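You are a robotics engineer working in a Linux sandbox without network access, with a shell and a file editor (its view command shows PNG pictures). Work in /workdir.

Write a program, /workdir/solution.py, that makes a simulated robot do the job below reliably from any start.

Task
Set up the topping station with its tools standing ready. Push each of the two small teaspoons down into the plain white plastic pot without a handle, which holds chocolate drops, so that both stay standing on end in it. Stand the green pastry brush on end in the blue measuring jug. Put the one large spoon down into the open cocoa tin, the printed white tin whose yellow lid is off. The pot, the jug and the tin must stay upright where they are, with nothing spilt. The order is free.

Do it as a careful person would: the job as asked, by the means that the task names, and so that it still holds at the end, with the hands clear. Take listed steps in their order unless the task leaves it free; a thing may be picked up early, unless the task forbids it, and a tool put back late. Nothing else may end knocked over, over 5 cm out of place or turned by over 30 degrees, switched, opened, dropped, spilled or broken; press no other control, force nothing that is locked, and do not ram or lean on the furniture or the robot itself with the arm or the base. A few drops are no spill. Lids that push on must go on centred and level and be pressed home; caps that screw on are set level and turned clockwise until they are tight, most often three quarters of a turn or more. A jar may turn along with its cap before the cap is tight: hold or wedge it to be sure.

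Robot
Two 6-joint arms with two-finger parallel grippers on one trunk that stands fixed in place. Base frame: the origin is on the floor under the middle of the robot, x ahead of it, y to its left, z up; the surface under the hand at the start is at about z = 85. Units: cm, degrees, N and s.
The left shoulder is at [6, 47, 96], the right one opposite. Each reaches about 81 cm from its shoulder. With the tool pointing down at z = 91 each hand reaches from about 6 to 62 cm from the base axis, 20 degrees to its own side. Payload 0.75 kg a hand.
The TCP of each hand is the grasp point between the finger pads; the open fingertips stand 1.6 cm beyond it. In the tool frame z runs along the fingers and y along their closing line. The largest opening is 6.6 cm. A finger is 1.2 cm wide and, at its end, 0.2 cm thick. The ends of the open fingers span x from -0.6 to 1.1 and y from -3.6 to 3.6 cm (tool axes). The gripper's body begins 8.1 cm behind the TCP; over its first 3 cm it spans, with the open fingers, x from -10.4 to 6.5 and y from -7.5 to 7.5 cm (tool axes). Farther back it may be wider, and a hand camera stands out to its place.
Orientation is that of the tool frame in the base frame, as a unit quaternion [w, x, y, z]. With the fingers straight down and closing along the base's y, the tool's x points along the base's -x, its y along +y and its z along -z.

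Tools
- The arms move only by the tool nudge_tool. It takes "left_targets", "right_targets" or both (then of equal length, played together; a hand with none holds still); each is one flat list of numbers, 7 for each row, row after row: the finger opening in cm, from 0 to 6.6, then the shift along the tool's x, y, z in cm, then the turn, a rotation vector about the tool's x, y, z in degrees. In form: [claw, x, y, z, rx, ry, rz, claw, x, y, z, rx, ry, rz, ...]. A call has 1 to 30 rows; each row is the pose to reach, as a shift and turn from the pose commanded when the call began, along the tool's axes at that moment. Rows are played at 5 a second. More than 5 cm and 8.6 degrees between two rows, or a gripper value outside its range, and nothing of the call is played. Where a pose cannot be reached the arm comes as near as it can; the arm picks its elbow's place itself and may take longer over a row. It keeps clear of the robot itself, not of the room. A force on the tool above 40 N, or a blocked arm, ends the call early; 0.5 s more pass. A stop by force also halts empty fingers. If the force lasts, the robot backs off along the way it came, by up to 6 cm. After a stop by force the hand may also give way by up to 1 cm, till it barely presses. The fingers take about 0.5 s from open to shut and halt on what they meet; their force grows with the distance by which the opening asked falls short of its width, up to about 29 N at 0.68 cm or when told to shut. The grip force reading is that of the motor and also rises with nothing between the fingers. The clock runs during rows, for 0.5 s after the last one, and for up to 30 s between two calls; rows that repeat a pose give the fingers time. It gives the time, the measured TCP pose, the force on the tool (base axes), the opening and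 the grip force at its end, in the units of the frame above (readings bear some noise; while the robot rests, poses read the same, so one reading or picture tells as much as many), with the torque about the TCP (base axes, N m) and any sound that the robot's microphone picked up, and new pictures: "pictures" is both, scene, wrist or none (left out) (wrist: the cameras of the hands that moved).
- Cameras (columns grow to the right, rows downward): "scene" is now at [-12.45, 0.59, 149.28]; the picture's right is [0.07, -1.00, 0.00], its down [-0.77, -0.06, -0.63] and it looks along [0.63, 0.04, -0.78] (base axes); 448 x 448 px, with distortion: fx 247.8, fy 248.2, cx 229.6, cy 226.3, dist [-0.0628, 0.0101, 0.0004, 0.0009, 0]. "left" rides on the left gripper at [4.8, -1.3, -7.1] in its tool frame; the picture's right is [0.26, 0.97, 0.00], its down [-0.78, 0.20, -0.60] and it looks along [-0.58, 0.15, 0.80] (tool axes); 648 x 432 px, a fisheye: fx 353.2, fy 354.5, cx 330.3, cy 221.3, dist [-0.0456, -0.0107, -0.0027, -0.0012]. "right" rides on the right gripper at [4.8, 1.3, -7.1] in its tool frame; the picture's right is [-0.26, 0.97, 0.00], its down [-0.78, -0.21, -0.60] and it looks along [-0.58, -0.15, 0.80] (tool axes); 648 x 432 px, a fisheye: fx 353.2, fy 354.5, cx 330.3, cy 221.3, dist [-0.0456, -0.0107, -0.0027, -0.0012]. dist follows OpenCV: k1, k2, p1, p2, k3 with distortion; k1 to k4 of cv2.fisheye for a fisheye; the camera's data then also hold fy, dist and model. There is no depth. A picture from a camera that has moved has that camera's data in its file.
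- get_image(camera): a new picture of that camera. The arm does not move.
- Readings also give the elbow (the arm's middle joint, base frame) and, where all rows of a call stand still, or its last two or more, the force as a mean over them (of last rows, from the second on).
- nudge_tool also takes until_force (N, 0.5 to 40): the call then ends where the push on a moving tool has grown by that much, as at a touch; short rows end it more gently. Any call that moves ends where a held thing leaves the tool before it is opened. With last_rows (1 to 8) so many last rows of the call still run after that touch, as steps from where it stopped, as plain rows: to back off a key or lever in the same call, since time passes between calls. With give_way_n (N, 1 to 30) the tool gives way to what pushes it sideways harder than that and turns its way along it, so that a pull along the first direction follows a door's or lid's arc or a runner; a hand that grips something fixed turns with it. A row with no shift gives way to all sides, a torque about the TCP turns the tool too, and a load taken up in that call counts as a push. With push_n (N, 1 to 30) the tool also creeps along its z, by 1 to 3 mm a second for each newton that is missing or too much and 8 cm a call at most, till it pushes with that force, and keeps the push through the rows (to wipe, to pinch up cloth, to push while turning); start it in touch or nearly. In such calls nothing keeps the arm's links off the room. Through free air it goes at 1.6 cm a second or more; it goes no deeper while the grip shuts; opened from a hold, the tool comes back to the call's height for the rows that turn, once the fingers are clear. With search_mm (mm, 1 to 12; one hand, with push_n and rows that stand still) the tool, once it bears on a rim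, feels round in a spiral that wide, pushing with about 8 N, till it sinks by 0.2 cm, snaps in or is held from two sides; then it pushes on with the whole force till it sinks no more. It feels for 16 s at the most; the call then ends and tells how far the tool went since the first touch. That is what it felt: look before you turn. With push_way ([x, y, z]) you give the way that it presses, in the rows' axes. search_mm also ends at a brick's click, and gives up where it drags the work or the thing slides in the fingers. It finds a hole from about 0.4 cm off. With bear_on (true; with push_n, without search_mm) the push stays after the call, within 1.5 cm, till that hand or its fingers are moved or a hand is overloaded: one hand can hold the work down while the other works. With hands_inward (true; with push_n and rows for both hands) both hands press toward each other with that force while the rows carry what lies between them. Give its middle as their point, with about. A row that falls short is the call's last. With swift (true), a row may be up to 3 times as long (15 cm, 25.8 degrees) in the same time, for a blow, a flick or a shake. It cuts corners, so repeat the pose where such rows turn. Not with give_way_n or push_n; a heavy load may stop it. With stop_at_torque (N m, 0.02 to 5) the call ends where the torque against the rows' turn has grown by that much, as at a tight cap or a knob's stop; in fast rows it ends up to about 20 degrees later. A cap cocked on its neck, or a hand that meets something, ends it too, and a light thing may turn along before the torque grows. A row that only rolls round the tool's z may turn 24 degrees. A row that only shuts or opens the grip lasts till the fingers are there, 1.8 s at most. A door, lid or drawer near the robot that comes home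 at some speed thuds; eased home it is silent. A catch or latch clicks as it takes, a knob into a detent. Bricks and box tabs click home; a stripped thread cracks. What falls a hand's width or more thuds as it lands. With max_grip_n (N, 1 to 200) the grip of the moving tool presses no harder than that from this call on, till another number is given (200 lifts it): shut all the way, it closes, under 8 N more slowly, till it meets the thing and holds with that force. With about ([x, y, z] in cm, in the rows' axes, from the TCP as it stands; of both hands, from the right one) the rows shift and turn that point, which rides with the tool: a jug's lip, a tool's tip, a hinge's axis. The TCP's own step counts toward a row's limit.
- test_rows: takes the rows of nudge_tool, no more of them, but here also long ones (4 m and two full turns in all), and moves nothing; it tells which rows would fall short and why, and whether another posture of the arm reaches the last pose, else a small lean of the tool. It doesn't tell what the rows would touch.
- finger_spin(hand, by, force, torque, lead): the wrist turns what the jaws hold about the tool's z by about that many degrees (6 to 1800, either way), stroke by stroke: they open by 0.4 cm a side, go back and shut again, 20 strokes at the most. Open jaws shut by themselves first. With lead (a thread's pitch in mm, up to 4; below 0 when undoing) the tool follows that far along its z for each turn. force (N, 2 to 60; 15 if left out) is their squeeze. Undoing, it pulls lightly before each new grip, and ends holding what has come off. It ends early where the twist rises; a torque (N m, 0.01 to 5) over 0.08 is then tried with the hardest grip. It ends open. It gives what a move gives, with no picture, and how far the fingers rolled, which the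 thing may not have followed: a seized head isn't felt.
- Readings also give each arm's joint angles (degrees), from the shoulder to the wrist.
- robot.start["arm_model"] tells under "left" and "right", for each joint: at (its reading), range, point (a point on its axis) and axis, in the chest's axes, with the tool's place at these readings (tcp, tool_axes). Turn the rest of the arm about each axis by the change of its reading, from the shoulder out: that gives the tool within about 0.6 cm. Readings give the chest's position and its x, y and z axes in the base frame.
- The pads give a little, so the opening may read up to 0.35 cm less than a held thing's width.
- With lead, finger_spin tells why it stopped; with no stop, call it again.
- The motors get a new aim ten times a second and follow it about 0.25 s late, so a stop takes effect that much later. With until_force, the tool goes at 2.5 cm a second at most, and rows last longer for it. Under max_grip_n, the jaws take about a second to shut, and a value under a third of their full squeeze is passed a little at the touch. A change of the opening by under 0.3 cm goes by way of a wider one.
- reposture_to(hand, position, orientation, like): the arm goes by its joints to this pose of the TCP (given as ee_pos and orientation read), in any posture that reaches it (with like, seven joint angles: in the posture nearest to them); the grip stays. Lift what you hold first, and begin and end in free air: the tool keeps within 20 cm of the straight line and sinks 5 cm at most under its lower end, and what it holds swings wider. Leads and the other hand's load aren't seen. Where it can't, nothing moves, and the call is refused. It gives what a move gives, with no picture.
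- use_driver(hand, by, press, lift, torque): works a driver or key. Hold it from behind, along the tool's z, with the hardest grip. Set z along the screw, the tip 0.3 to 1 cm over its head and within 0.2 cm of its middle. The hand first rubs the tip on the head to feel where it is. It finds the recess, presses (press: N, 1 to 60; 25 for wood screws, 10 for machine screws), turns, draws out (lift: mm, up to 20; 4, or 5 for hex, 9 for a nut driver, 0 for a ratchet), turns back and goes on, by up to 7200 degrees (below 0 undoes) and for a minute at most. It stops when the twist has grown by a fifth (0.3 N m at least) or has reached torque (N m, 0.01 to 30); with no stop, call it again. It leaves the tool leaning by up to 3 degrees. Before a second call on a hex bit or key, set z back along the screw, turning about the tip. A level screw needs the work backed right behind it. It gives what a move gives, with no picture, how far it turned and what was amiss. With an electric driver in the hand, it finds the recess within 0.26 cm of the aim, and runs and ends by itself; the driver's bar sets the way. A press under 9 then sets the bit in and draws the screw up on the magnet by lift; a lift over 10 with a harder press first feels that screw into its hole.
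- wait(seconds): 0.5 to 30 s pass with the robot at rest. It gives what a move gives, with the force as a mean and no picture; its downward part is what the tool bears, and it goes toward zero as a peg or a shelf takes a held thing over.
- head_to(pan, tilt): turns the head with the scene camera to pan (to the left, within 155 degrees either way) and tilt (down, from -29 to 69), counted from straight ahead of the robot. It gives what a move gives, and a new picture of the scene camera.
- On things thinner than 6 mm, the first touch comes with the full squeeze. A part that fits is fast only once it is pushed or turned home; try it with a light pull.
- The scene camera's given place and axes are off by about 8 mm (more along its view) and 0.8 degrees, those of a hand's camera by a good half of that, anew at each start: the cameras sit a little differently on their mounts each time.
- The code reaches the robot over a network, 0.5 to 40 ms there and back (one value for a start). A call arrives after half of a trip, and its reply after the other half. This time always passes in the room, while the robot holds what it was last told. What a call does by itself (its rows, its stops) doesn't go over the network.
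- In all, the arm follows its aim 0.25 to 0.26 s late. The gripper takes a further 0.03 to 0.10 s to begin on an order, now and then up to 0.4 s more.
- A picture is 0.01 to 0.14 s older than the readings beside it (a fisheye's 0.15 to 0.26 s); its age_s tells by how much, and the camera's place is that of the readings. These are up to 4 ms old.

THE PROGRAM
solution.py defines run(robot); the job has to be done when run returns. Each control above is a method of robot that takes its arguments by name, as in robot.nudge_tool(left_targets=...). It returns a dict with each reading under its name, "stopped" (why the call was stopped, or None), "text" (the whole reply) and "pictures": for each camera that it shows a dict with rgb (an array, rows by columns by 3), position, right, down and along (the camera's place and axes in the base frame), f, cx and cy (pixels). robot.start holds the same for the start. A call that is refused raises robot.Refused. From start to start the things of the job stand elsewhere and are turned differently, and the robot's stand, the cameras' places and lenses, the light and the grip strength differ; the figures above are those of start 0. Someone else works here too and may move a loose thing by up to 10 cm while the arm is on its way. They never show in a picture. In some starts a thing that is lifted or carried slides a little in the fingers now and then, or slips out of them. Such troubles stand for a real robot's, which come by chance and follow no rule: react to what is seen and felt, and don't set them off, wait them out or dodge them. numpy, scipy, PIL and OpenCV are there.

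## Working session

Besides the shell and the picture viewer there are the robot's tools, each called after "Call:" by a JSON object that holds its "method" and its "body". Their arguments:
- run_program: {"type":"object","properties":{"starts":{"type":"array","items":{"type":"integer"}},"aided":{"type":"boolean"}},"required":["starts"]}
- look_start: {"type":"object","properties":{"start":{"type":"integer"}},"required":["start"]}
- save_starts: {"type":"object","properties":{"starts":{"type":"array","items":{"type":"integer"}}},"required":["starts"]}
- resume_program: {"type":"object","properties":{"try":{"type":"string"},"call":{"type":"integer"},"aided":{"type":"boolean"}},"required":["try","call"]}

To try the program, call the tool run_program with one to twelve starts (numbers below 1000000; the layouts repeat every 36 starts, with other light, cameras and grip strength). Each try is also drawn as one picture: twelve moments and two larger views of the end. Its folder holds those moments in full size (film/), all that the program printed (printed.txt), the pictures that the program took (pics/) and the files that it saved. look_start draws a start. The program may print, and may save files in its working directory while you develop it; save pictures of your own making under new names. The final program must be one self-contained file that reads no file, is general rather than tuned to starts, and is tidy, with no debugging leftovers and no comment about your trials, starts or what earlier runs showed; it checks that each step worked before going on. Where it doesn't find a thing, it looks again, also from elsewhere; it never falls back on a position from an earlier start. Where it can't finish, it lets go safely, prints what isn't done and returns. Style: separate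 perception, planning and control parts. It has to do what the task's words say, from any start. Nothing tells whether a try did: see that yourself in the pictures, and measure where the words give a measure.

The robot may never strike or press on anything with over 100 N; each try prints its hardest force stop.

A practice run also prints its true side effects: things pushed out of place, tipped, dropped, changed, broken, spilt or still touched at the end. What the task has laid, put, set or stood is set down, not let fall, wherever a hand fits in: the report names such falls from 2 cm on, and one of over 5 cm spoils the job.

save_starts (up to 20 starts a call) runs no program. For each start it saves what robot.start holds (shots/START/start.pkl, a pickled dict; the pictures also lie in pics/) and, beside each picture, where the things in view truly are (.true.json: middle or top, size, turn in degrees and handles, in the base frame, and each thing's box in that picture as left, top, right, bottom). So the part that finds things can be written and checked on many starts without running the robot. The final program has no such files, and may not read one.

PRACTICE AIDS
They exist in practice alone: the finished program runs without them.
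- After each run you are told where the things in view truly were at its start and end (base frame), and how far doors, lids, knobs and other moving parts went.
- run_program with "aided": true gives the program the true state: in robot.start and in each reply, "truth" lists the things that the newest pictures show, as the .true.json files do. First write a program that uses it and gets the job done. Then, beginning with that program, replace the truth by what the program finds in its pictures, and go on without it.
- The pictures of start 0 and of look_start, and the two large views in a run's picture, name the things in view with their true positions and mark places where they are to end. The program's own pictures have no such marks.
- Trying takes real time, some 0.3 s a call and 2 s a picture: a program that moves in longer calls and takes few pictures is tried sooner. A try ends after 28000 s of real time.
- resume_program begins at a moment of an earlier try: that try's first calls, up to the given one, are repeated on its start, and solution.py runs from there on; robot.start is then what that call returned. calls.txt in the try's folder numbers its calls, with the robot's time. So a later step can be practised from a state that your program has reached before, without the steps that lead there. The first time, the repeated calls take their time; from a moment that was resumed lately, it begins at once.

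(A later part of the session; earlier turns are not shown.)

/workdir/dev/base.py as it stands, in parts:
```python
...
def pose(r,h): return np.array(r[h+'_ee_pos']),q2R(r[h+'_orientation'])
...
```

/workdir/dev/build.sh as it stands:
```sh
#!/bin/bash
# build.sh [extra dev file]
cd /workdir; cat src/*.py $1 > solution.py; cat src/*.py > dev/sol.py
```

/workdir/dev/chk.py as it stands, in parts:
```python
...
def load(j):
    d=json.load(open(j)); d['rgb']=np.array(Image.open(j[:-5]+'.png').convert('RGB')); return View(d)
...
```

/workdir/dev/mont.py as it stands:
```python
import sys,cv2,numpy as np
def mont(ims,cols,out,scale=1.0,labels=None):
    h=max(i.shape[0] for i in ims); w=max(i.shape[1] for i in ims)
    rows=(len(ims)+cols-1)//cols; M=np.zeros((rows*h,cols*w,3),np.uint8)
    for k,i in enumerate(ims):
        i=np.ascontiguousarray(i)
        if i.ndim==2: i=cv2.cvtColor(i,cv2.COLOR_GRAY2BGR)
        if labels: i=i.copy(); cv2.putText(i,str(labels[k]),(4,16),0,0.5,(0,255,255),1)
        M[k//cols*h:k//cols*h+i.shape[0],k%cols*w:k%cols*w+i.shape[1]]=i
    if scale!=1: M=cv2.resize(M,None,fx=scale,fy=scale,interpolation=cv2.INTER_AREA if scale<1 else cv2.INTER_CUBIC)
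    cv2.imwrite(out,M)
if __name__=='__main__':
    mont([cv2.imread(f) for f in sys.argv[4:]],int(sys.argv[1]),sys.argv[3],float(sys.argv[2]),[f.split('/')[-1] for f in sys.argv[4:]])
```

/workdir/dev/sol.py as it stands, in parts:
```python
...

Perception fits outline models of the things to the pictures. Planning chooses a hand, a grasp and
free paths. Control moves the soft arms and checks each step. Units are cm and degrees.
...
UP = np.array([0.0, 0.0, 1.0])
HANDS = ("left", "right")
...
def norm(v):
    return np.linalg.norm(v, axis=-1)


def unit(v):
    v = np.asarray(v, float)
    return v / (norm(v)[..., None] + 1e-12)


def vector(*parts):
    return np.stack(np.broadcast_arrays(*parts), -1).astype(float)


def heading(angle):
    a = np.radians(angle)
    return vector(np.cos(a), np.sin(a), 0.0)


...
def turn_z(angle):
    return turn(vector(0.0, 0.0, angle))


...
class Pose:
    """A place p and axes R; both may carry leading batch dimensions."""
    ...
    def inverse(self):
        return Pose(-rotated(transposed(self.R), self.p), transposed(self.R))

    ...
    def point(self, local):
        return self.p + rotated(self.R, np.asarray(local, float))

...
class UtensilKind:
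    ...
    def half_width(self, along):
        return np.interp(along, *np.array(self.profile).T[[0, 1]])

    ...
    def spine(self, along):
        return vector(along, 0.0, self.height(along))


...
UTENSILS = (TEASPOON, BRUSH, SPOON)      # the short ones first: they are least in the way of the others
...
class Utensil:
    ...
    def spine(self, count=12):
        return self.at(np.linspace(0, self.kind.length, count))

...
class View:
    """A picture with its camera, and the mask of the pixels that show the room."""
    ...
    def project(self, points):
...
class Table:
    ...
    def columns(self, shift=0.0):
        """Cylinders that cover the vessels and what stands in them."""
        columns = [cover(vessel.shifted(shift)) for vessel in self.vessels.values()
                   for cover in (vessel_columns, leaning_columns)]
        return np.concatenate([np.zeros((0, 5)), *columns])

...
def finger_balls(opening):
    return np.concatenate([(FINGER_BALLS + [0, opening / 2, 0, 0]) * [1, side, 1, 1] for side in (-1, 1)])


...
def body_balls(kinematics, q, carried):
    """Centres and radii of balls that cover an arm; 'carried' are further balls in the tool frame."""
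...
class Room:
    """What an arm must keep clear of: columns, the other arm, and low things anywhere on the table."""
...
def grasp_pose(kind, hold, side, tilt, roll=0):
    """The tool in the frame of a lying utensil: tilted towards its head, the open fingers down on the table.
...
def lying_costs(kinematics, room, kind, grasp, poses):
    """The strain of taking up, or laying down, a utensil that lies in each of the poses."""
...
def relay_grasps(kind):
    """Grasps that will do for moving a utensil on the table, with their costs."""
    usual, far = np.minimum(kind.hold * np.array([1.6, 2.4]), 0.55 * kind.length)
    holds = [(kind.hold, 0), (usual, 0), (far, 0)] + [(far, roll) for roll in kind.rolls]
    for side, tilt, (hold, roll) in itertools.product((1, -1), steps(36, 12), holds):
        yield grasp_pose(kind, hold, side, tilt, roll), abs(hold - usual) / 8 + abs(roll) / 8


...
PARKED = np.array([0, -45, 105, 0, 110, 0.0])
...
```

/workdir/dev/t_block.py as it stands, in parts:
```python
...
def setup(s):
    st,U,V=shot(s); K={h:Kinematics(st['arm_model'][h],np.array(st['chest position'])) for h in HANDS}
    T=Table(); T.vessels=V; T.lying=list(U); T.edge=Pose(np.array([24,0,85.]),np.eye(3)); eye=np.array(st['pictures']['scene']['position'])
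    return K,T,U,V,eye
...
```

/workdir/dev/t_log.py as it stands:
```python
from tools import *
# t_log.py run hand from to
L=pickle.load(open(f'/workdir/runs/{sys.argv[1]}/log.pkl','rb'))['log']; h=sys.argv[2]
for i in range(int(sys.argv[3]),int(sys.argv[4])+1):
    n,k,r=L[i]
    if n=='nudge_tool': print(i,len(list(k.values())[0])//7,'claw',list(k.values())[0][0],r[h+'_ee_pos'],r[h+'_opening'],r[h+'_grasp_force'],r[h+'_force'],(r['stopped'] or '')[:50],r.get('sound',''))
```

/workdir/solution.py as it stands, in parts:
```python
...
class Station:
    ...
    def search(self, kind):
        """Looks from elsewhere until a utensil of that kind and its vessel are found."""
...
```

View /workdir/dev/m.png

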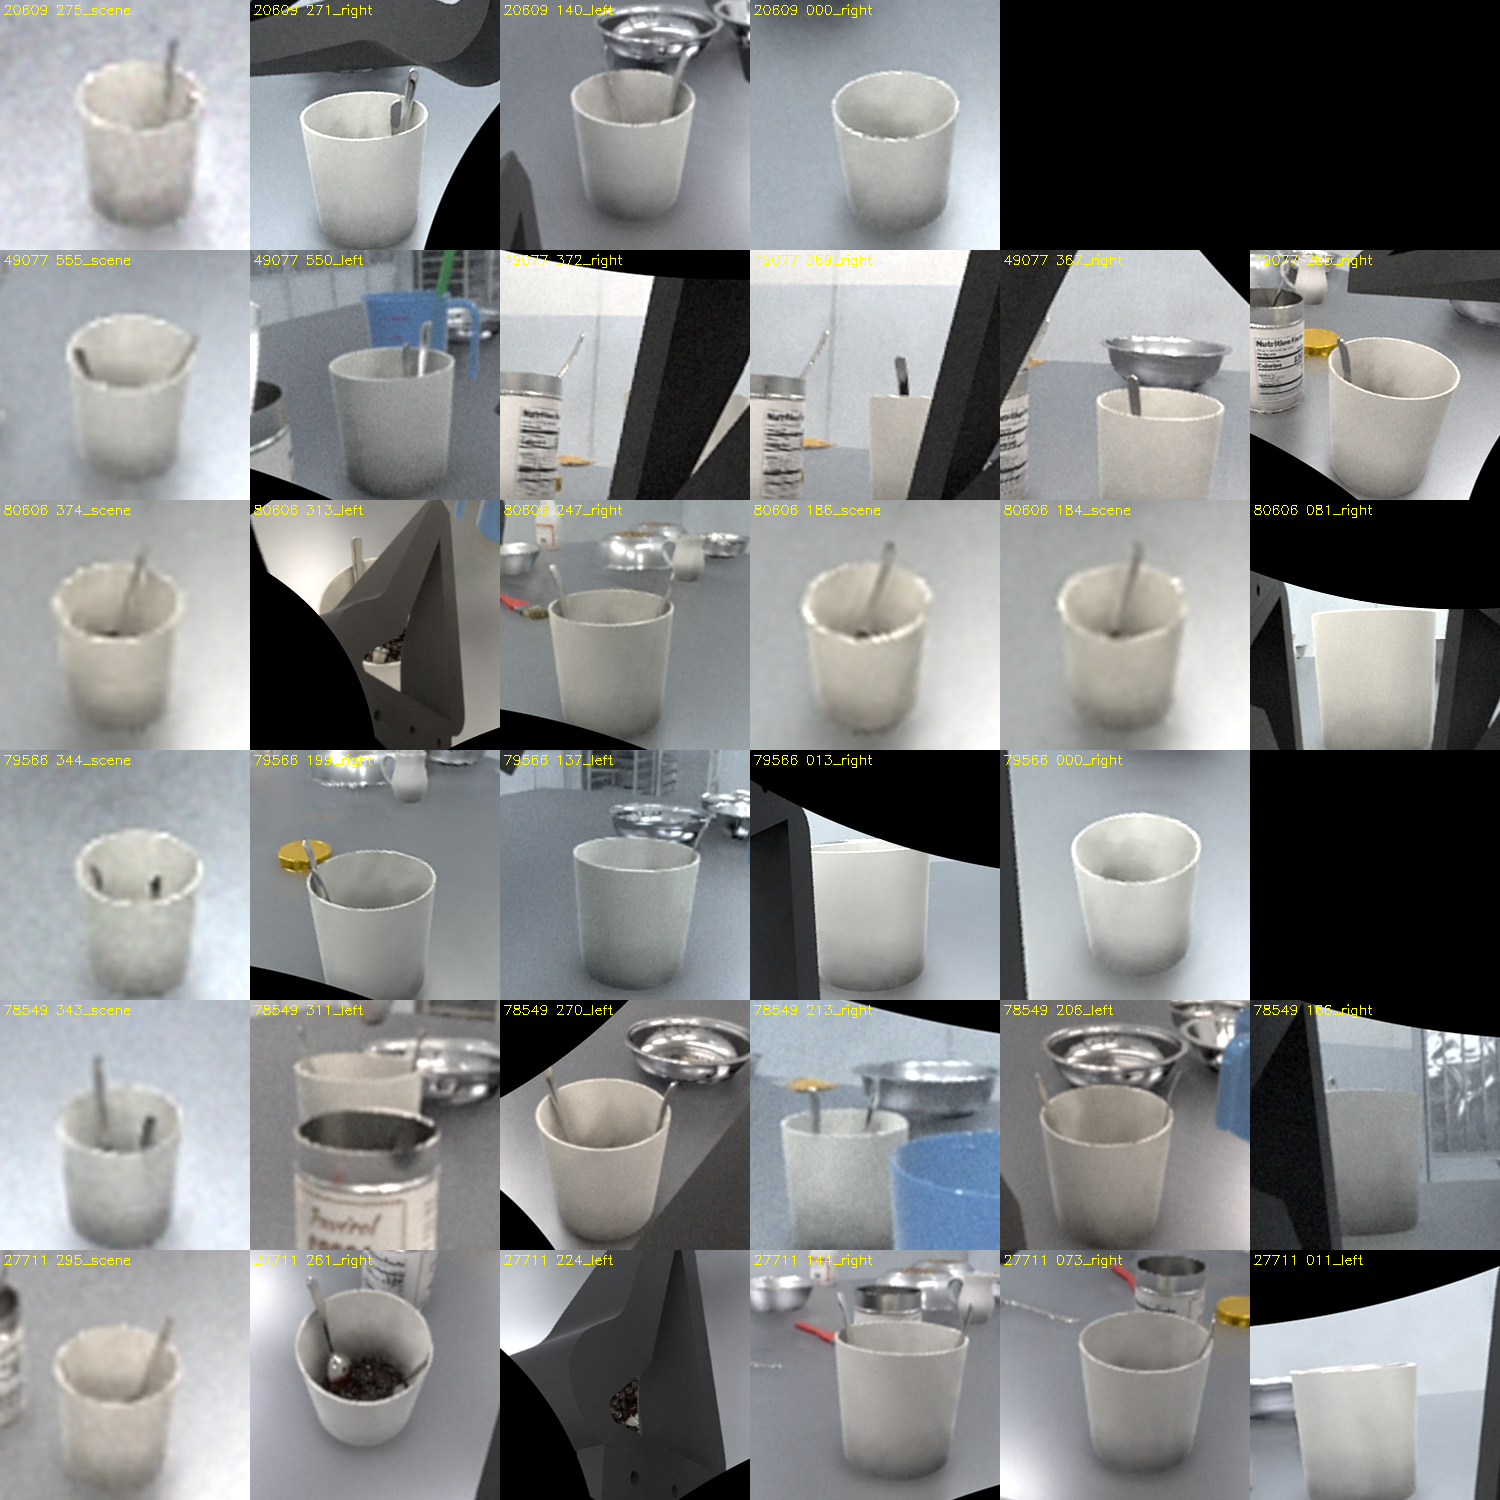

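```bash
cd /workdir; grep -n "lowered\|standing\|taken\|belief" runs/024_start78549/trace.txt | cut -c1-150; cd dev; OMP_NUM_THREADS=1 timeout 100 python3 t_log.py 024_start78549 right 53 63; echo; grep -A16 "plan brush" ../runs/024_start27711/trace.txt | tail -17 | cut -c1-150;  grep -v "handle" ../runs/024_start49077/trace.txt | cut -c1-170 | tail -n +91
```

```text
9:[24]   taken 0.62 hold 5.2
27:[84]   taken 0.7 hold 3.4
34:[90]    belief2 [-4.1 -4.3 25.1] tilt 80
38:[93]    belief2 [ 1.4  0.5 23.7] tilt 85
39:[116]    lowered [0.  0.3 0.7] open 0.7 error [-0.7  0.7  0.5]
40:[119]    standing 0.37 lean 7 placed [3.3 1.  8.1] true (None, None)
49:[143]   taken 0.74 hold 3.5
56:[149]    belief2 [-7.3  0.3 23.5] tilt 84
60:[153]    belief1 [-2.2 -0.2 22.3] tilt 107
61:[174]    lowered [0.2 0.  1.2] open 0.74 error [-0.3  0.3 -0.1]
62:[177]    standing 0.32 lean 19 placed [-3.7 -0.3  8.4] true (None, None)
71:[200]   taken 2.15 hold 3.4
78:[207]    belief2 [ 2.6  1.3 30. ] tilt 84
79:[234]    lowered [-0.3 -0.1  0.3] open 2.15 error [0.8 0.1 0.2]
80:[237]    standing 0.59 lean 16 placed [ 2.9  2.3 11.1] true (None, None)
96:[269]   taken 0.94 hold 5.4
103:[275]    belief2 [-0.   0.8 27.4] tilt 91
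104:[298]    lowered [ 0.3 -0.2  0.2] open 0.2 error [-0.4  1.  -0.1]
105:[301]    standing 0.49 lean 2 placed [ 0.3 -0.4 10.1] true (None, None)
53 2 claw 3.4 [26.56, -15.89, 87.85] 3.47 0.1 [1.1, 1.4, 5.8]  
54 2 claw 3.4 [26.58, -15.85, 87.58] 3.47 0.0 [1.9, 3.1, 7.2]  
55 2 claw 3.4 [26.61, -15.82, 87.4] 3.47 0.0 [0.6, 3.8, 6.3]  
56 2 claw 3.4 [26.59, -15.82, 86.98] 3.47 0.1 [1.5, 1.9, 6.1]  
57 2 claw 3.4 [26.6, -15.8, 86.95] 3.51 1.4 [0.2, 6.1, 16.3]  
58 1 claw 3.4 [26.59, -15.81, 86.95] 3.51 0.5 [-1.0, 3.7, 9.2]  
60 2 claw 0.0 [26.58, -16.51, 86.91] 1.52 3.2 [-2.6, -1.5, 3.7] stopped in row 1 (right hand): the force on the to 
61 2 claw 2.8200000000000003 [26.55, -16.39, 86.94] 2.81 0.1 [-1.9, -3.7, 0.6]  
62 14 claw 2.8200000000000003 [26.55, -16.37, 104.49] 2.81 0.0 [0.3, -1.6, -9.9]  
63 15 claw 2.8200000000000003 [18.51, -47.03, 116.94] 2.81 0.0 [6.5, 2.3, 10.4]  

[126]  plan brush right side -1 tilt 14 roll 0 hold 3.4 cost 0.1 
[128]    handle 0.60 [ 0.2 -0.5] -1 z85.0
[131]    handle 0.55 [-0.1 -0.1] -0 z85.0
[144]    handle 0.34 [-0.  -0.1] -0 z85.2 frozen
[147]   taken 2.18 hold 3.6
[147]    stand face -1.0 at 44
[149]    align 0.68
[149]    show d[0. 0. 0.] r[0. 0. 0.] gap 7.3
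[153]    side 0.74 off [-0.7 -0.1 -1.1] rot [ 0.4 -0.6]
[153]    dist 0.66 off [-0.1  1.1  0.3] rot [-1.1 -0.1]
[153]    stand face -1.0 at 44
[153]    belief2 [ 0.9  2.6 29. ] tilt 83
[157]    side 0.70 off [-0. -0. -1.] rot [0. 0.]
[157]    dist 0.77 off [-0.   0.1  0. ] rot [-0.3 -0. ]
[157]    stand face -1.0 at 44
[157]    belief2 [ 1.5  1.4 28.6] tilt 82
[191]    lowered [-0.   0.5 -1.6] open 2.18 error [-0.9  1.1 -1.9]
[282]   taken 0.63 hold 4.9
[301]  vessels jug0.57[ 71.1 -17.5] tin0.54[65.1 20.1] pot0.52[62.5  3.7] shift [-0.6  0.2]
[301]  scene t0.35(33,9,37)
[301]  plan teaspoon right side 1 tilt 28 roll 0 hold 3.1 cost 6.1 
[304]    wrist t0.47(32,8,29) t0.19(22,6,82)
[304]  plan teaspoon right side 1 tilt 28 roll 0 hold 3.1 cost 6.1 
[322] TROUBLE ('the right arm was stopped: stopped in row 4 (right hand): the held thing left the tool; the commanded pose is now the measured one',)
[329]  vessels jug0.57[ 71.1 -17.6] tin0.53[65.  20.1] pot0.50[62.5  3.7] shift [-0.6  0.1]
[329]  scene t0.41(33,9,38)
[329]  plan teaspoon right side -1 tilt 36 roll 0 hold 3.1 cost 7.6 
[331]    wrist t0.44(32,8,30) t0.31(21,4,-89)
[331]  plan teaspoon right side -1 tilt 36 roll 0 hold 3.1 cost 7.6 
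[360]   taken 0.69 hold 3.1
[360]    stand face 0.8 at -121
[362]    align 0.52
[362]    show d[-4.9 -7.5  3. ] r[-5.   8.6 -0. ] gap 1.7
[366]    side 0.34 off [ 2.3  0.6 -1.6] rot [-0.1  0.3]
[366]    dist 0.32 off [ 0.3 -0.8 -0. ] rot [0. 0.]
[366]    stand face 0.8 at -121
[366]    belief2 [-2.5 -8.6 24.6] tilt 92
[369]    side 0.42 off [-1.6 -0.8  2.2] rot [ 3.4 -6.5]
[369]    dist 0.10 off [-2.2  4.7  0.1] rot [0. 0.]
[369] TROUBLE ('the teaspoon cannot be stood up as it is held',)
[398]  vessels jug0.59[ 71.2 -17.6] tin0.53[65.  20.1] pot0.53[62.6  3.7] shift [-0.6  0. ]
[398]  scene t0.36(44,5,103)
[398]  plan teaspoon left side 1 tilt -24 roll 0 hold 5.0 cost 10.7 RELAY
[400]    wrist t0.32(44,7,104)
[400]  plan teaspoon left side 1 tilt -24 roll 0 hold 5.0 cost 10.7 RELAY
[421]   taken 0.59 hold 5.2
[440]  vessels jug0.58[ 71.1 -17.6] tin0.52[65.  20.2] pot0.50[62.6  3.7] shift [-0.6  0.1]
[440]  scene t0.33(38,4,102)
[440]  plan teaspoon right side 1 tilt 28 roll 0 hold 3.1 cost 6.2 
[442]    wrist t0.44(38,5,94)
[442]  plan teaspoon right side 1 tilt 28 roll 0 hold 3.1 cost 6.2 
[468]   taken 0.73 hold 2.7
[468]    stand face 0.8 at -121
[470]    align 0.56
[470]    show d[-7.  -3.9  3. ] r[-6.7  7.5 23.9] gap 3.5
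[474]    side 0.30 off [ 0.7  0.2 -1. ] rot [-1.1  1.2]
[474]    dist 0.50 off [-0.   0.1 -0. ] rot [-4.8 -1.3]
[474]    stand face 0.8 at -121
[474]    belief2 [-5.9 -4.7 25.1] tilt 88
[478]    side 0.40 off [-0.1 -0.1  0.8] rot [ 2.5 -4.6]
[478]    side 0.35 off [-0.  -0.   0.9] rot [ 1.3 -2.4]
[478]    dist 0.17 off [-2.   3.9  0.3] rot [0. 0.]
[478]    dist 0.08 off [-0.6  1.1  0.1] rot [0. 0.]
[478]    stand face -0.9 at -97
[478]    belief1 [-1.  -1.8 23.7] tilt 94
[482]    side 0.47 off [0.1 0.  0.4] rot [0. 0.]
[482]    side 0.45 off [0.  0.  0.4] rot [ 0.1 -0.2]
[482]    dist 0.19 off [-0.  0.  0.] rot [0. 0.]
[482]    dist 0.17 off [ 0.7 -1.3 -0.1] rot [0. 0.]
[482]    stand face -0.9 at -97
[482]    belief1 [-0.2 -1.6 23.3] tilt 87
[506]    lowered [-0.3  0.2  0.1] open 0.1 error [0.7 0.2 0.2]
[509]    standing 0.31 lean 9 placed [-0.9 -2.8  7.5] true (None, None)
[513]  vessels jug0.58[ 71.2 -17.6] tin0.54[65.  20.1] pot0.52[62.6  3.6] shift [-0.6  0.2]
[513]  scene 
```

```bash
cd /workdir/dev; OMP_NUM_THREADS=1 timeout 100 python3 t_log.py 024_start27711 right 156 194; cat > t_pic.py <<'EOF'
# t_pic.py RUN x,y,z half calls... -> upright crops of the pictures of these calls
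from tools import *
L=pickle.load(open(f'/workdir/runs/{sys.argv[1]}/log.pkl','rb'))['log']; c=np.array(list(map(float,sys.argv[2].split(',')))); half=float(sys.argv[3]); ims=[]
for i in map(int,sys.argv[4:]):
    for cam,p in (L[i][2].get('pictures') or {}).items():
        v=View(p); z=unit(c-v.pose.p); r=unit(np.cross(z,UP)); d=np.cross(z,r); t=np.linspace(-half,half,420)
        uv=v.project(c+t[None,60:-60,None]*r+t[:,None,None]*d).astype(np.float32)
        im=cv2.remap(v.rgb[...,::-1],uv[...,0],uv[...,1],cv2.INTER_CUBIC).astype(float)
        im=np.ascontiguousarray((255*np.clip(im/np.percentile(im,99.5),0,1)**0.85).astype(np.uint8)); cv2.putText(im,f'{i} {cam}',(3,14),0,0.45,(0,255,255),1); ims.append(im)
cv2.imwrite('/workdir/dev/m.png',np.hstack(ims))
EOF
rm -f m.png; OMP_NUM_THREADS=1 timeout 100 python3 t_pic.py 024_start27711 57.2,-28,104 22 149 152 156 194
```

```text
158 2 claw 0.0 [56.69, -26.79, 123.63] 2.18 30.0 [-15.1, -1.9, -10.8]  
159 3 claw 0.0 [56.71, -26.71, 122.95] 2.18 29.9 [19.7, 4.0, 8.8]  
160 2 claw 0.0 [56.65, -26.74, 122.01] 2.18 30.2 [19.3, 3.9, 8.6]  
161 2 claw 0.0 [56.61, -26.75, 121.03] 2.18 29.8 [19.3, 3.2, 7.6]  
162 2 claw 0.0 [56.69, -26.76, 120.24] 2.18 30.3 [18.3, 3.3, 6.9]  
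163 2 claw 0.0 [56.78, -26.87, 119.14] 2.18 29.8 [18.3, 2.8, 5.7]  
164 2 claw 0.0 [56.73, -26.86, 118.21] 2.18 30.1 [17.4, 2.4, 5.7]  
165 2 claw 0.0 [56.71, -26.85, 117.47] 2.18 30.0 [16.8, 3.3, 5.5]  
166 16 claw 0.0 [58.05, -25.39, 107.74] 2.18 30.3 [3.2, -2.2, 5.9]  
167 3 claw 0.0 [58.02, -25.43, 107.43] 2.18 30.1 [-2.6, 0.3, 2.3]  
168 3 claw 0.0 [58.03, -25.41, 107.22] 2.18 29.9 [-1.3, -1.1, 3.7]  
169 2 claw 0.0 [58.11, -25.33, 107.06] 2.18 29.9 [2.8, -1.1, 6.0]  
170 2 claw 0.0 [58.03, -25.31, 106.76] 2.18 30.2 [1.9, -1.1, 5.5]  
171 2 claw 0.0 [58.07, -25.31, 106.43] 2.18 30.3 [2.0, -1.6, 6.0]  
172 2 claw 0.0 [58.12, -25.3, 106.31] 2.18 30.0 [0.8, -0.1, 5.6]  
173 2 claw 0.0 [58.14, -25.27, 106.05] 2.18 29.7 [1.9, -1.0, 6.3]  
174 2 claw 0.0 [58.13, -25.26, 105.75] 2.18 30.2 [3.1, -0.8, 5.8]  
175 2 claw 0.0 [58.03, -25.27, 105.47] 2.18 30.3 [2.0, 0.3, 5.0]  
176 2 claw 0.0 [58.07, -25.27, 105.28] 2.18 30.0 [2.5, -1.0, 6.1]  
177 2 claw 0.0 [58.01, -25.3, 105.02] 2.18 29.9 [2.6, -0.8, 5.7]  
178 2 claw 0.0 [58.06, -25.29, 104.8] 2.18 30.6 [2.3, -1.2, 5.4]  
179 2 claw 0.0 [58.09, -25.26, 104.53] 2.18 30.1 [1.3, -0.7, 5.7]  
180 2 claw 0.0 [58.03, -25.26, 104.15] 2.18 29.7 [3.1, 0.9, 4.9]  
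181 2 claw 0.0 [58.05, -25.24, 103.92] 2.18 29.7 [1.4, -0.1, 5.5]  
182 2 claw 0.0 [58.04, -25.26, 103.72] 2.18 29.4 [2.0, -0.1, 5.7]  
183 2 claw 0.0 [58.06, -25.27, 103.51] 2.18 29.9 [1.4, -0.4, 4.9]  
184 2 claw 0.0 [58.01, -25.27, 103.18] 2.18 30.0 [1.9, -1.5, 5.6]  
185 2 claw 0.0 [58.04, -25.26, 103.12] 2.18 30.1 [2.1, -0.2, 6.3]  
186 2 claw 0.0 [58.08, -25.25, 103.1] 2.18 29.9 [0.7, -0.9, 6.7]  
187 2 claw 0.0 [58.14, -25.24, 103.08] 2.18 30.3 [0.8, -1.5, 8.0]  
188 2 claw 0.0 [58.14, -25.17, 103.07] 2.18 29.8 [2.9, -1.6, 8.2]  
189 1 claw 0.0 [58.11, -25.2, 103.06] 2.18 29.8 [-1.5, 0.2, 3.0]  
190 3 claw 0.0 [58.13, -25.16, 103.13] 2.18 30.0 [0.3, -2.5, -8.7]  
191 2 claw 0.0 [58.11, -25.03, 103.21] 2.18 30.2 [0.0, -1.0, -9.2]  
192 2 claw 3.4800000000000004 [58.1, -24.95, 103.33] 3.47 0.0 [3.4, 0.4, -6.0]  
193 10 claw 3.4800000000000004 [58.2, -24.7, 114.27] 3.47 0.1 [0.2, 0.5, -8.8]  
```

View /workdir/dev/m.png

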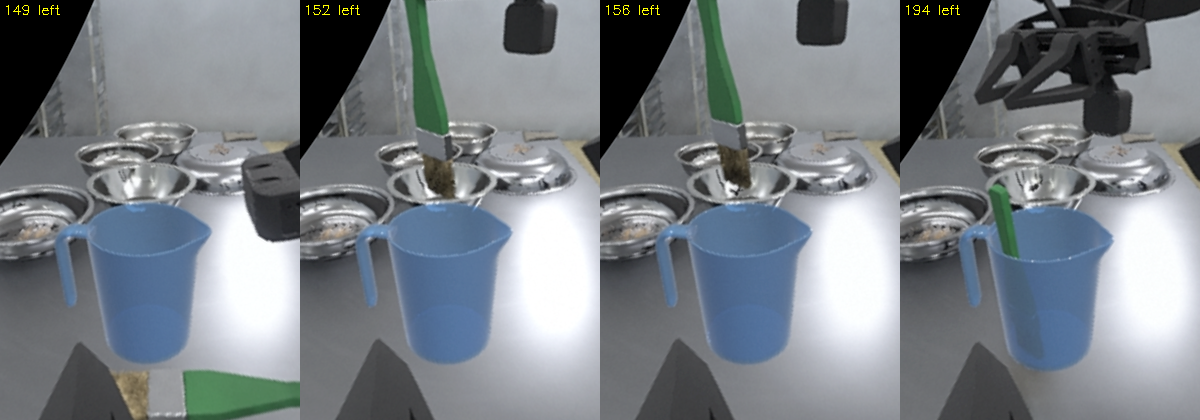

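Call:
{"method": "look_start", "body": {"start": 33}}

```text
clock: 0.0
left_ee_pos: [30.06, 46.96, 117.86]
left_orientation: [-0.003, -0.001, 1.0, 0.001]
left_force: [-0.5, -0.4, 0.2]
left_torque: [0.0, 0.02, -0.01]
left_opening: 6.59
left_grasp_force: 0.0
left_joint angles: [0.1, -17.8, 0.0, 85.4, -0.1, 112.9, 0.1]
left_elbow: [2.5, 47.0, 126.4]
right_ee_pos: [27.29, -22.58, 118.27]
right_orientation: [-0.003, -0.001, 1.0, -0.003]
right_force: [-1.0, 0.0, -0.5]
right_torque: [-0.01, 0.02, 0.01]
right_opening: 6.59
right_grasp_force: 0.0
right_joint angles: [49.0, -1.6, 0.0, 67.9, 0.0, 114.2, 48.8]
right_elbow: [9.3, -43.2, 126.2]
chest position: [0.01, 0.0, 95.99]
chest axes: [[1.0, 0.0, 0.0], [0.0, 1.0, 0.0], [0.0, 0.0, 1.0]]
head pan, tilt: [-12.9, 45.4]
pictures: runs/025_start33/pics/000_scene.png, runs/025_start33/pics/000_right.png, runs/025_start33/pics/000_left.png
```

```bash
cd /workdir; ls runs | tail -4; ls runs/025_start33/pics
```

```text
024_start78549
024_start79566
024_start80606
025_start33
000_left.json
000_left.png
000_right.json
000_right.png
000_scene.json
000_scene.png
```

View /workdir/runs/025_start33/pics/000_scene.png

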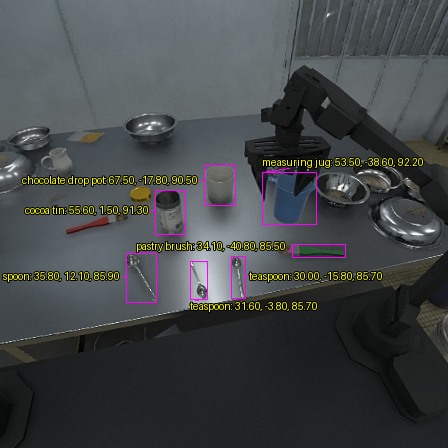

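```bash
cd /workdir; dev/build.sh; cp solution.py dev/solution_026_clean.py; wc -l solution.py; awk 'length>120' solution.py; python3 - <<'EOF'
import ast,re,collections
s=open('/workdir/solution.py').read(); t=ast.parse(s)
used=collections.Counter()
for n in ast.walk(t):
    if isinstance(n,ast.Name) and isinstance(n.ctx,ast.Load): used[n.id]+=1
    if isinstance(n,ast.Attribute) and isinstance(n.ctx,ast.Load): used[n.attr]+=1
defs=set()
for n in ast.walk(t):
    if isinstance(n,(ast.FunctionDef,ast.ClassDef)): defs.add(n.name)
    if isinstance(n,ast.Name) and isinstance(n.ctx,ast.Store): defs.add(n.id)
    if isinstance(n,ast.Attribute) and isinstance(n.ctx,ast.Store): defs.add(n.attr)
    if isinstance(n,ast.alias): defs.add((n.asname or n.name).split('.')[0])
print('never used:',sorted(d for d in defs if not used[d] and not d.startswith('__')))
for f in ast.walk(t):
    if isinstance(f,ast.FunctionDef):
        st={n.id for n in ast.walk(f) if isinstance(n,ast.Name) and isinstance(n.ctx,ast.Store)}|{a.arg for a in f.args.args}
        ld={n.id for n in ast.walk(f) if isinstance(n,ast.Name) and isinstance(n.ctx,ast.Load)}
        if st-ld-{'_','self'}: print(f.name,st-ld-{'_','self'})
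print([l for l in s.splitlines() if re.search(r'\bopen\(|pickle|truth|trial|debug|\bstart \d|TODO|earlier run',l)])
print([l.strip() for l in s.splitlines() if 'print(' in l])
EOF
grep -n "#" solution.py | grep -v "=====" | cut -c1-150
```

```text
2238 solution.py
never used: ['_', 'run']
liking {'q'}
[]
['print(f"{kind.name}: {trouble}")', 'print(f"clearing the hands: {trouble}")', 'print("\\n".join(notes) or "The topping station is set up.")']
22:# Geometry
118:# The things of the job
135:    profile: tuple      # rows of distance from the handle's end, half width, height; five round the end
137:    outlined: float     # how much of the length shows as an outline on the table
138:    head: float         # where the widest part is
139:    hold: float         # where the fingers take it for standing it up
140:    tilts: tuple        # how far the fingers may lean towards the head as they take it
141:    rolls: tuple        # how far they may lean sideways, to get it from beside a vessel
142:    opening: float      # how wide the fingers are as they come down around it
143:    squeeze: float      # the grip that keeps it from swinging without rolling it over
145:    aside: float        # how far off the vessel's middle it is set down
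146:    leans: tuple        # how far it may lean to that side, so that it comes to rest on the nearest rim
147:    topples: float      # the cost of leaning it edgeways, from where it may topple any way
148:    push: float         # how far the hand is sent beyond where it stops; a hard push makes a tip skid on a bare floor
187:UTENSILS = (TEASPOON, BRUSH, SPOON)      # the short ones first: they are least in the way of the others
195:    handle_bearings: tuple = ()     # the ways in which the jug's handle may point
196:    holds: tuple = ()               # the utensils that were let go in it, relative to its foot
251:# Perception: pictures, edges and outline fitting
466:# Perception: the hand's own fingers
516:# Perception: utensils lying on the table
519:FAINTEST = 0.15     # the lowest score at which an outline may be that of a utensil
520:LIKELY = 0.25       # and that at which it mostly is
588:    distinct = []   # a small spoon's outline also fits a part of the large one, so the length counts too
624:# Perception: vessels
675:        blue = means(view.blue)     # each of these holds the values of the wall, the lining and what is beside
676:        if kind is JUG:             # blue outside and inside
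678:        elif kind is TIN:           # light outside, dark inside
682:        else:                       # plain and warm white throughout
761:# Perception: a utensil in the hand, over its vessel
897:# Perception: what is on the table
934:        self.futile = []                    # lying utensils that were gone for in vain
935:        self.clutter = np.zeros((0, 3))     # places where the table does not look bare
1060:# Planning: the arm, its body and the room
1186:    watched: Vessel = None      # does not count as hiding itself
1239:# Planning: grasps, standing places and viewpoints
1487:# Control: moving the soft arms
1538:        self.load = None        # the held utensil, in the tool frame
1539:        self.width = 0.0        # how wide its handle read when it lay so
1540:        self.grasp = None       # how it was taken from the table
1718:# Control: the two arms at the table
1733:        self.scene = None       # the scene camera's view with both arms parked
1808:            view.hide(self.table.edge_strip(3.5), 0)    # a turned head errs differently, and the edge shifts with it
1830:# Control: taking utensils up and laying them down
1894:    if arm.opening > utensil.kind.opening - 1.8:    # the fingertips bind on the table
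1929:# Control: standing a utensil in its vessel
1942:        self.error = np.zeros(3)    # where the cameras see the hand, less where it is read
1943:        self.bottom = None          # the tool's pose with the utensil on the vessel's floor
1944:        self.entry = None           # and with its tip over the mouth
1945:        self.before = None          # the watching hand's view before the utensil came
1946:        self.sureness = 0.0         # how well the vessel showed in it
1947:        self.eyes = []              # the places from which it has watched
1948:        self.shown = []             # the poses in which the utensil was held before the cameras
2062:            return True     # it left the fingers over the mouth or inside, and may well stand there
2068:            for aside in (0, 0.5, -0.5):    # a tip that stops on top of a drop tries again beside it
2098:# The job
2109:        self.failed = {kind: [] for kind in UTENSILS}       # the plans that did not work
```

Call:
{"method": "run_program", "body": {"starts": [1848,70082,63727,69427,286,3595]}}

```text
start 1848: the program ran to its end; ended at 614 s after 371 calls; force stops 0; side effects: none; picture: runs/026_start1848/film.png
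truly, at the start (base frame, cm): teaspoon middle [43.8, -8.3, 85.7], turned -111.0 degrees; chocolate drop pot middle [57.5, -1.5, 90.5], turned -129.0 degrees; teaspoon middle [39.8, 5.4, 85.7], turned -10.0 degrees; pastry brush middle [37.4, -29.3, 85.5], turned 85.0 degrees; measuring jug middle [66.8, -22.7, 92.2], turned 106.0 degrees; spoon middle [43.8, 21.4, 85.9], turned -178.0 degrees; cocoa tin middle [61.3, 15.6, 91.3], turned -94.0 degrees
truly, at the end (base frame, cm): teaspoon middle [56.5, 2.6, 92.3], turned -99.0 degrees; chocolate drop pot middle [57.2, -1.1, 90.5], turned -132.0 degrees; pastry brush middle [64.2, -26.9, 95.6], turned 42.0 degrees; measuring jug middle [66.8, -22.7, 92.2], turned 106.0 degrees; spoon middle [62.4, 15.3, 94.8], turned 138.0 degrees; cocoa tin middle [61.3, 15.6, 91.3], turned -94.0 degrees
teaspoon: the teaspoon is no longer under the hand
The topping station is set up.

start 70082: the program ran to its end; ended at 408 s after 240 calls; force stops 0; side effects: none; picture: runs/026_start70082/film.png
truly, at the start (base frame, cm): teaspoon middle [52.1, -15.3, 85.7], turned 23.0 degrees; chocolate drop pot middle [69.5, -22.6, 90.5], turned 154.0 degrees; teaspoon middle [30.6, -22.6, 85.7], turned -159.0 degrees; pastry brush middle [46.6, -39.0, 85.5], turned -86.0 degrees; measuring jug middle [66.9, -45.7, 92.2], turned -22.0 degrees; spoon middle [34.2, 6.9, 85.9], turned 60.0 degrees; cocoa tin middle [63.8, 2.0, 91.3], turned -26.0 degrees
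truly, at the end (base frame, cm): teaspoon middle [72.1, -19.5, 92.3], turned -138.0 degrees; chocolate drop pot middle [69.5, -22.6, 90.5], turned 154.0 degrees; pastry brush middle [62.8, -48.0, 95.6], turned 42.0 degrees; measuring jug middle [66.9, -45.7, 92.2], turned -22.0 degrees; spoon middle [62.0, 2.2, 94.9], turned -37.0 degrees; cocoa tin middle [63.8, 2.0, 91.3], turned -26.0 degrees
The topping station is set up.

start 63727: the program ran to its end; ended at 396 s after 229 calls; force stops 0; side effects: none; picture: runs/026_start63727/film.png
truly, at the start (base frame, cm): teaspoon middle [41.7, -16.6, 85.7], turned 60.0 degrees; chocolate drop pot middle [54.6, -9.9, 90.5], turned -109.0 degrees; teaspoon middle [31.6, -8.6, 85.7], turned -71.0 degrees; pastry brush middle [30.7, -35.8, 85.5], turned -60.0 degrees; measuring jug middle [65.8, -28.7, 92.2], turned -68.0 degrees; spoon middle [43.9, 17.3, 85.9], turned 97.0 degrees; cocoa tin middle [62.0, 6.7, 91.3], turned -10.0 degrees
truly, at the end (base frame, cm): teaspoon middle [56.7, -6.6, 92.2], turned -114.0 degrees; chocolate drop pot middle [54.7, -9.9, 90.5], turned -109.0 degrees; pastry brush middle [62.4, -30.7, 95.7], turned 41.0 degrees; measuring jug middle [65.5, -28.8, 92.2], turned -66.0 degrees; spoon middle [61.6, 5.5, 94.9], turned 87.0 degrees; cocoa tin middle [62.0, 6.7, 91.3], turned -10.0 degrees
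The topping station is set up.

start 69427: the program ran to its end; ended at 546 s after 324 calls; force stops 0; side effects: none; picture: runs/026_start69427/film.png
truly, at the start (base frame, cm): teaspoon middle [49.1, -18.9, 85.7], turned 5.0 degrees; chocolate drop pot middle [57.1, -29.7, 90.5], turned 3.0 degrees; teaspoon middle [28.6, -5.7, 85.7], turned -112.0 degrees; pastry brush middle [30.0, -26.1, 85.5], turned -59.0 degrees; measuring jug middle [47.1, -50.6, 92.2], turned 111.0 degrees; spoon middle [38.5, 5.3, 85.9], turned 103.0 degrees; cocoa tin middle [57.9, -0.5, 91.3], turned 93.0 degrees
truly, at the end (base frame, cm): teaspoon middle [57.5, -25.8, 92.2], turned -115.0 degrees; chocolate drop pot middle [57.1, -29.7, 90.5], turned 3.0 degrees; teaspoon middle [60.5, -28.4, 92.3], turned -150.0 degrees; pastry brush middle [50.8, -48.4, 95.7], turned -128.0 degrees; measuring jug middle [47.4, -50.4, 92.2], turned 115.0 degrees; spoon middle [55.7, 0.3, 94.7], turned -19.0 degrees; cocoa tin middle [57.9, -0.5, 91.3], turned 93.0 degrees
teaspoon: the teaspoon is not in the hand
The topping station is set up.

start 286: the program ran to its end; ended at 525 s after 295 calls; force stops 0; side effects: none; picture: runs/026_start286/film.png
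truly, at the start (base frame, cm): teaspoon middle [50.5, 8.8, 85.7], turned -69.0 degrees; chocolate drop pot middle [66.4, 7.9, 90.5], turned -43.0 degrees; teaspoon middle [25.8, 7.9, 85.7], turned 97.0 degrees; pastry brush middle [30.4, -11.4, 85.5], turned -154.0 degrees; measuring jug middle [66.3, -11.9, 92.2], turned -86.0 degrees; spoon middle [47.8, 34.2, 85.9], turned -125.0 degrees; cocoa tin middle [69.6, 27.4, 91.3], turned -136.0 degrees; tapered steel bowl middle [57.1, -63.0, 88.0], turned -90.0 degrees
truly, at the end (base frame, cm): chocolate drop pot middle [66.5, 7.8, 90.5], turned -43.0 degrees; pastry brush middle [63.0, -13.1, 95.7], turned 47.0 degrees; measuring jug middle [66.3, -11.9, 92.2], turned -86.0 degrees; spoon middle [69.8, 27.0, 95.0], turned 141.0 degrees; cocoa tin middle [69.6, 27.4, 91.3], turned -136.0 degrees
teaspoon: the teaspoon is no longer under the hand
The topping station is set up.

start 3595: the program ran to its end; ended at 1064 s after 425 calls; force stops 0; side effects: none; picture: runs/026_start3595/film.png
truly, at the start (base frame, cm): teaspoon middle [46.5, -15.1, 85.7], turned 93.0 degrees; chocolate drop pot middle [58.8, -11.8, 90.5], turned 0.0 degrees; teaspoon middle [32.4, -8.7, 85.7], turned 57.0 degrees; pastry brush middle [27.3, -33.1, 85.5], turned 112.0 degrees; measuring jug middle [55.1, -31.2, 92.2], turned -4.0 degrees; spoon middle [41.3, 2.5, 85.9], turned -4.0 degrees; cocoa tin middle [47.3, 15.8, 91.3], turned -123.0 degrees
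truly, at the end (base frame, cm): teaspoon middle [52.1, -13.0, 85.7], turned 88.0 degrees; chocolate drop pot middle [59.0, -11.2, 90.5], turned 4.0 degrees; teaspoon middle [59.9, -7.6, 92.4], turned -106.0 degrees; pastry brush middle [57.3, -29.1, 95.7], turned -138.0 degrees; measuring jug middle [55.1, -31.2, 92.2], turned -4.0 degrees; spoon middle [49.0, 16.8, 94.8], turned -123.0 degrees; cocoa tin middle [47.3, 15.8, 91.3], turned -123.0 degrees
teaspoon: the teaspoon is no longer under the hand
teaspoon: no hand gets at it
teaspoon: no hand gets at it
teaspoon: it is not where it seemed to be
teaspoon: it is not where it seemed to be
teaspoon: it is not where it seemed to be
teaspoon: it is not where it seemed to be
teaspoon: it is not where it seemed to be
teaspoon: it is not where it seemed to be
teaspoon: it is not where it seemed to be
teaspoon: it is not where it seemed to be
teaspoon: it is not where it seemed to be
Not done: a teaspoon is not in the pot.
```

```bash
cd /workdir; ls runs/026_start3595/pics | grep png | head -40 | tr '\n' ' '; cd dev; rm -f m.png; python3 - <<'EOF'
import cv2,glob,numpy as np
F=sorted(glob.glob('/workdir/runs/026_start3595/pics/*scene.png'))
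ims=[cv2.resize(cv2.imread(f)[150:300,140:340],None,fx=3.5,fy=3.5,interpolation=cv2.INTER_CUBIC) for f in (F[1],F[-1])]
cv2.imwrite('m.png',(255*(np.hstack(ims)/255.)**0.7).astype(np.uint8))
EOF
```

```text
000_left.png 000_right.png 000_scene.png 001_scene.png 005_scene.png 008_right.png 011_right.png 015_right.png 021_scene.png 022_scene.png 025_right.png 027_right.png 031_right.png 041_right.png 048_left.png 054_left.png 055_scene.png 092_left.png 097_scene.png 100_left.png 102_left.png 106_left.png 117_left.png 123_right.png 127_right.png 128_scene.png 130_right.png 131_scene.png 158_right.png 163_scene.png 165_right.png 167_right.png 171_right.png 181_right.png 188_left.png 191_left.png 192_scene.png 194_left.png 195_scene.png 222_left.png 
```

View /workdir/dev/m.png

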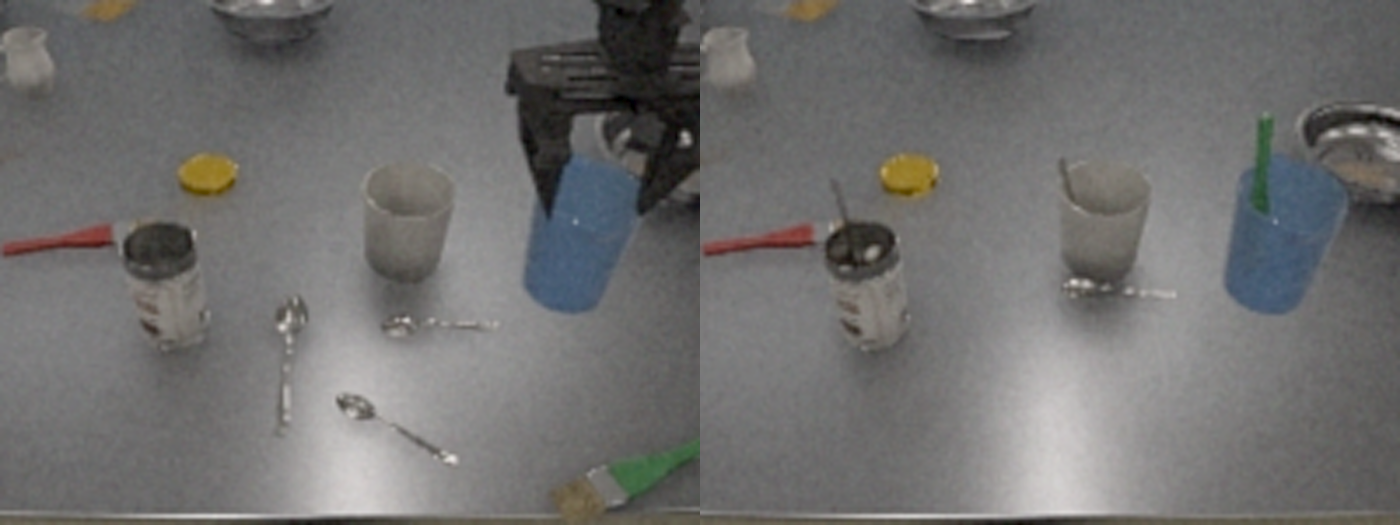

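```bash
cd /workdir/dev; cat > t_disp.py <<'EOF'
from t_block import *
def cases(s,n=14):
    K,T,U,V,eye=setup(s); rng=np.random.default_rng(s)
    for u in U:
        c=0
        while c<n:
            d=heading(rng.uniform(0,360))*rng.uniform(5,10); R=turn_z(rng.uniform(-15,15)); m=u.middle*[1,1,0]
            w=Utensil(u.kind,Pose(m+d-R@m,R)@u.pose); sp=w.spine(20); hw=u.kind.half_width(np.linspace(0,u.kind.length,20))
            if min((norm((sp-v.foot)[:,:2])-v.kind.foot_radius-hw).min() for v in V.values())<0.3 or sp[:,0].min()<23: continue
            c+=1; yield K,T,U,V,eye,u,w
def able(K,T,w):
    R={h:Room(T.columns(),body_balls(K[o],PARKED,finger_balls(6.6))) for h,o in zip(HANDS,HANDS[::-1])}
    return min(lying_costs(K[h],R[h],w.kind,g,w.pose[None])[0]+c for h in HANDS for g,c in relay_grasps(w.kind))
def one(s):
    out=[]
    for K,T,U,V,eye,u,w in cases(s,8):
        gap=min(norm((w.spine()-v.foot)[:,:2]).min()-v.kind.rim_radius for v in V.values())
        out.append((s,w.kind.name,able(K,T,w) if gap<9 else 0,w.pose.p,w.pose.R))
    return out
if __name__=='__main__':
    with Pool(2) as p: X=[x for o in p.map(one,range(36)) for x in o]
    pickle.dump(X,open('disp.pkl','wb'))
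    for k in ('teaspoon','spoon','brush'):
        c=np.array([x[2] for x in X if x[1]==k]); print(k,len(c),'none',np.mean(~np.isfinite(c)).round(3),'>8',np.mean(c>8).round(3),'>5',np.mean(c>5).round(3))
EOF
time OMP_NUM_THREADS=1 timeout 500 python3 t_disp.py
```

```text
teaspoon 576 none 0.017 >8 0.017 >5 0.023
spoon 288 none 0.0 >8 0.0 >5 0.0
brush 288 none 0.003 >8 0.003 >5 0.003
real	0m28.925s
user	0m55.158s
sys	0m0.193s
```

```bash
cd /workdir/dev; cat > t_rake.py <<'EOF'
from t_disp import *
def rake_pose(kind,hold,way,side,tilt):
    behind=kind.half_width(hold)+0.9+tilt/45
    return Pose(vector(hold,way*behind,0),turn_z(90*way))@grasp_pose(kind,0,side,tilt)
def ev(K,T,w):
    R={h:Room(T.columns(),body_balls(K[o],PARKED,finger_balls(6.6))) for h,o in zip(HANDS,HANDS[::-1])}; k=w.kind
    C=min((lying_costs(K[h],R[h],k,grasp_pose(k,hold,sd,t,r),w.pose[None])[0].round(1),h,hold,sd,t,r) for h in HANDS for hold in (3.1,5,6.2) for sd in (1,-1) for t in range(-36,37,12) for r in (-22,-11,11,22))
    B=sorted((lying_costs(K[h],R[h],k,rake_pose(k,hold,way,sd,t),w.pose[None])[0].round(1),h,hold,way,sd,t) for h in HANDS for hold in (2.5,4,5.5,7) for way in (1,-1) for sd in (1,-1) for t in (0,12,24,36))
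    return f'roll {C} | rake {B[:2]}'.replace('np.float64','')
def one(x):
    s,nm,c,p,R=x; K,T,U,V,eye=setup(s); w=Utensil({k.name:k for k in UTENSILS}[nm],Pose(p,R))
    near=min(V.values(),key=lambda v:norm((w.spine()-v.foot)[:,:2]).min()); l=w.pose.inverse().point(v:=near.foot)
    return f'{s} {nm} {near.kind.name} at {l[:2].round(1)} '+ev(K,T,w)
if __name__=='__main__':
    X=[x for x in pickle.load(open('disp.pkl','rb')) if x[2]>8]
    X.append((31,'teaspoon',99,np.array([52.1,-13,85])-7*heading(88),turn_z(88)))
    with Pool(2) as p:
        for o in p.imap(one,X): print(o)
EOF
time OMP_NUM_THREADS=1 timeout 500 python3 t_rake.py
```

```text
4 teaspoon pot at [9.8 6.2] roll ((4.1), 'left', 3.1, 1, 0, 22) | rake [((4.0), 'left', 2.5, 1, 1, 36), ((5.6), 'left', 2.5, 1, 1, 24)]
4 teaspoon tin at [-5.6  0.2] roll ((inf), 'left', 3.1, -1, -36, -22) | rake [((inf), 'left', 2.5, -1, -1, 0), ((inf), 'left', 2.5, -1, -1, 12)]
14 teaspoon pot at [5.2 5.9] roll ((inf), 'left', 3.1, -1, -36, -22) | rake [((inf), 'left', 2.5, -1, -1, 0), ((inf), 'left', 2.5, -1, -1, 12)]
14 teaspoon pot at [5.8 6.6] roll ((inf), 'left', 3.1, -1, -36, -22) | rake [((inf), 'left', 2.5, -1, -1, 0), ((inf), 'left', 2.5, -1, -1, 12)]
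15 teaspoon tin at [-6.7 -1.5] roll ((inf), 'left', 3.1, -1, -36, -22) | rake [((2.8), 'left', 7, 1, -1, 36), ((6.5), 'left', 5.5, 1, -1, 36)]
15 teaspoon pot at [12.7  8.4] roll ((inf), 'left', 3.1, -1, -36, -22) | rake [((4.6), 'left', 4, 1, 1, 36), ((5.5), 'left', 2.5, 1, 1, 36)]
19 teaspoon pot at [ 6.3 -5.9] roll ((inf), 'left', 3.1, -1, -36, -22) | rake [((inf), 'left', 2.5, -1, -1, 0), ((inf), 'left', 2.5, -1, -1, 12)]
20 teaspoon tin at [20.  -0.6] roll ((inf), 'left', 3.1, -1, -36, -22) | rake [((2.3), 'right', 5.5, -1, -1, 36), ((2.5), 'right', 7, -1, -1, 36)]
21 brush jug at [2.2 9.7] roll ((5.8), 'right', 6.2, 1, 0, 22) | rake [((4.3), 'right', 5.5, 1, 1, 36), ((4.8), 'right', 4, 1, 1, 36)]
31 teaspoon pot at [ 6.4 -6.8] roll ((inf), 'left', 3.1, -1, -36, -22) | rake [((inf), 'left', 2.5, -1, -1, 0), ((inf), 'left', 2.5, -1, -1, 12)]
31 teaspoon pot at [ 6.8 -7.2] roll ((4.9), 'right', 3.1, -1, 12, -22) | rake [((inf), 'left', 2.5, -1, -1, 0), ((inf), 'left', 2.5, -1, -1, 12)]
31 teaspoon pot at [ 8.4 -6.7] roll ((5.9), 'right', 3.1, -1, 0, -22) | rake [((5.8), 'right', 2.5, -1, 1, 36), ((inf), 'left', 2.5, -1, -1, 0)]
real	0m1.907s
user	0m3.312s
sys	0m0.066s
```

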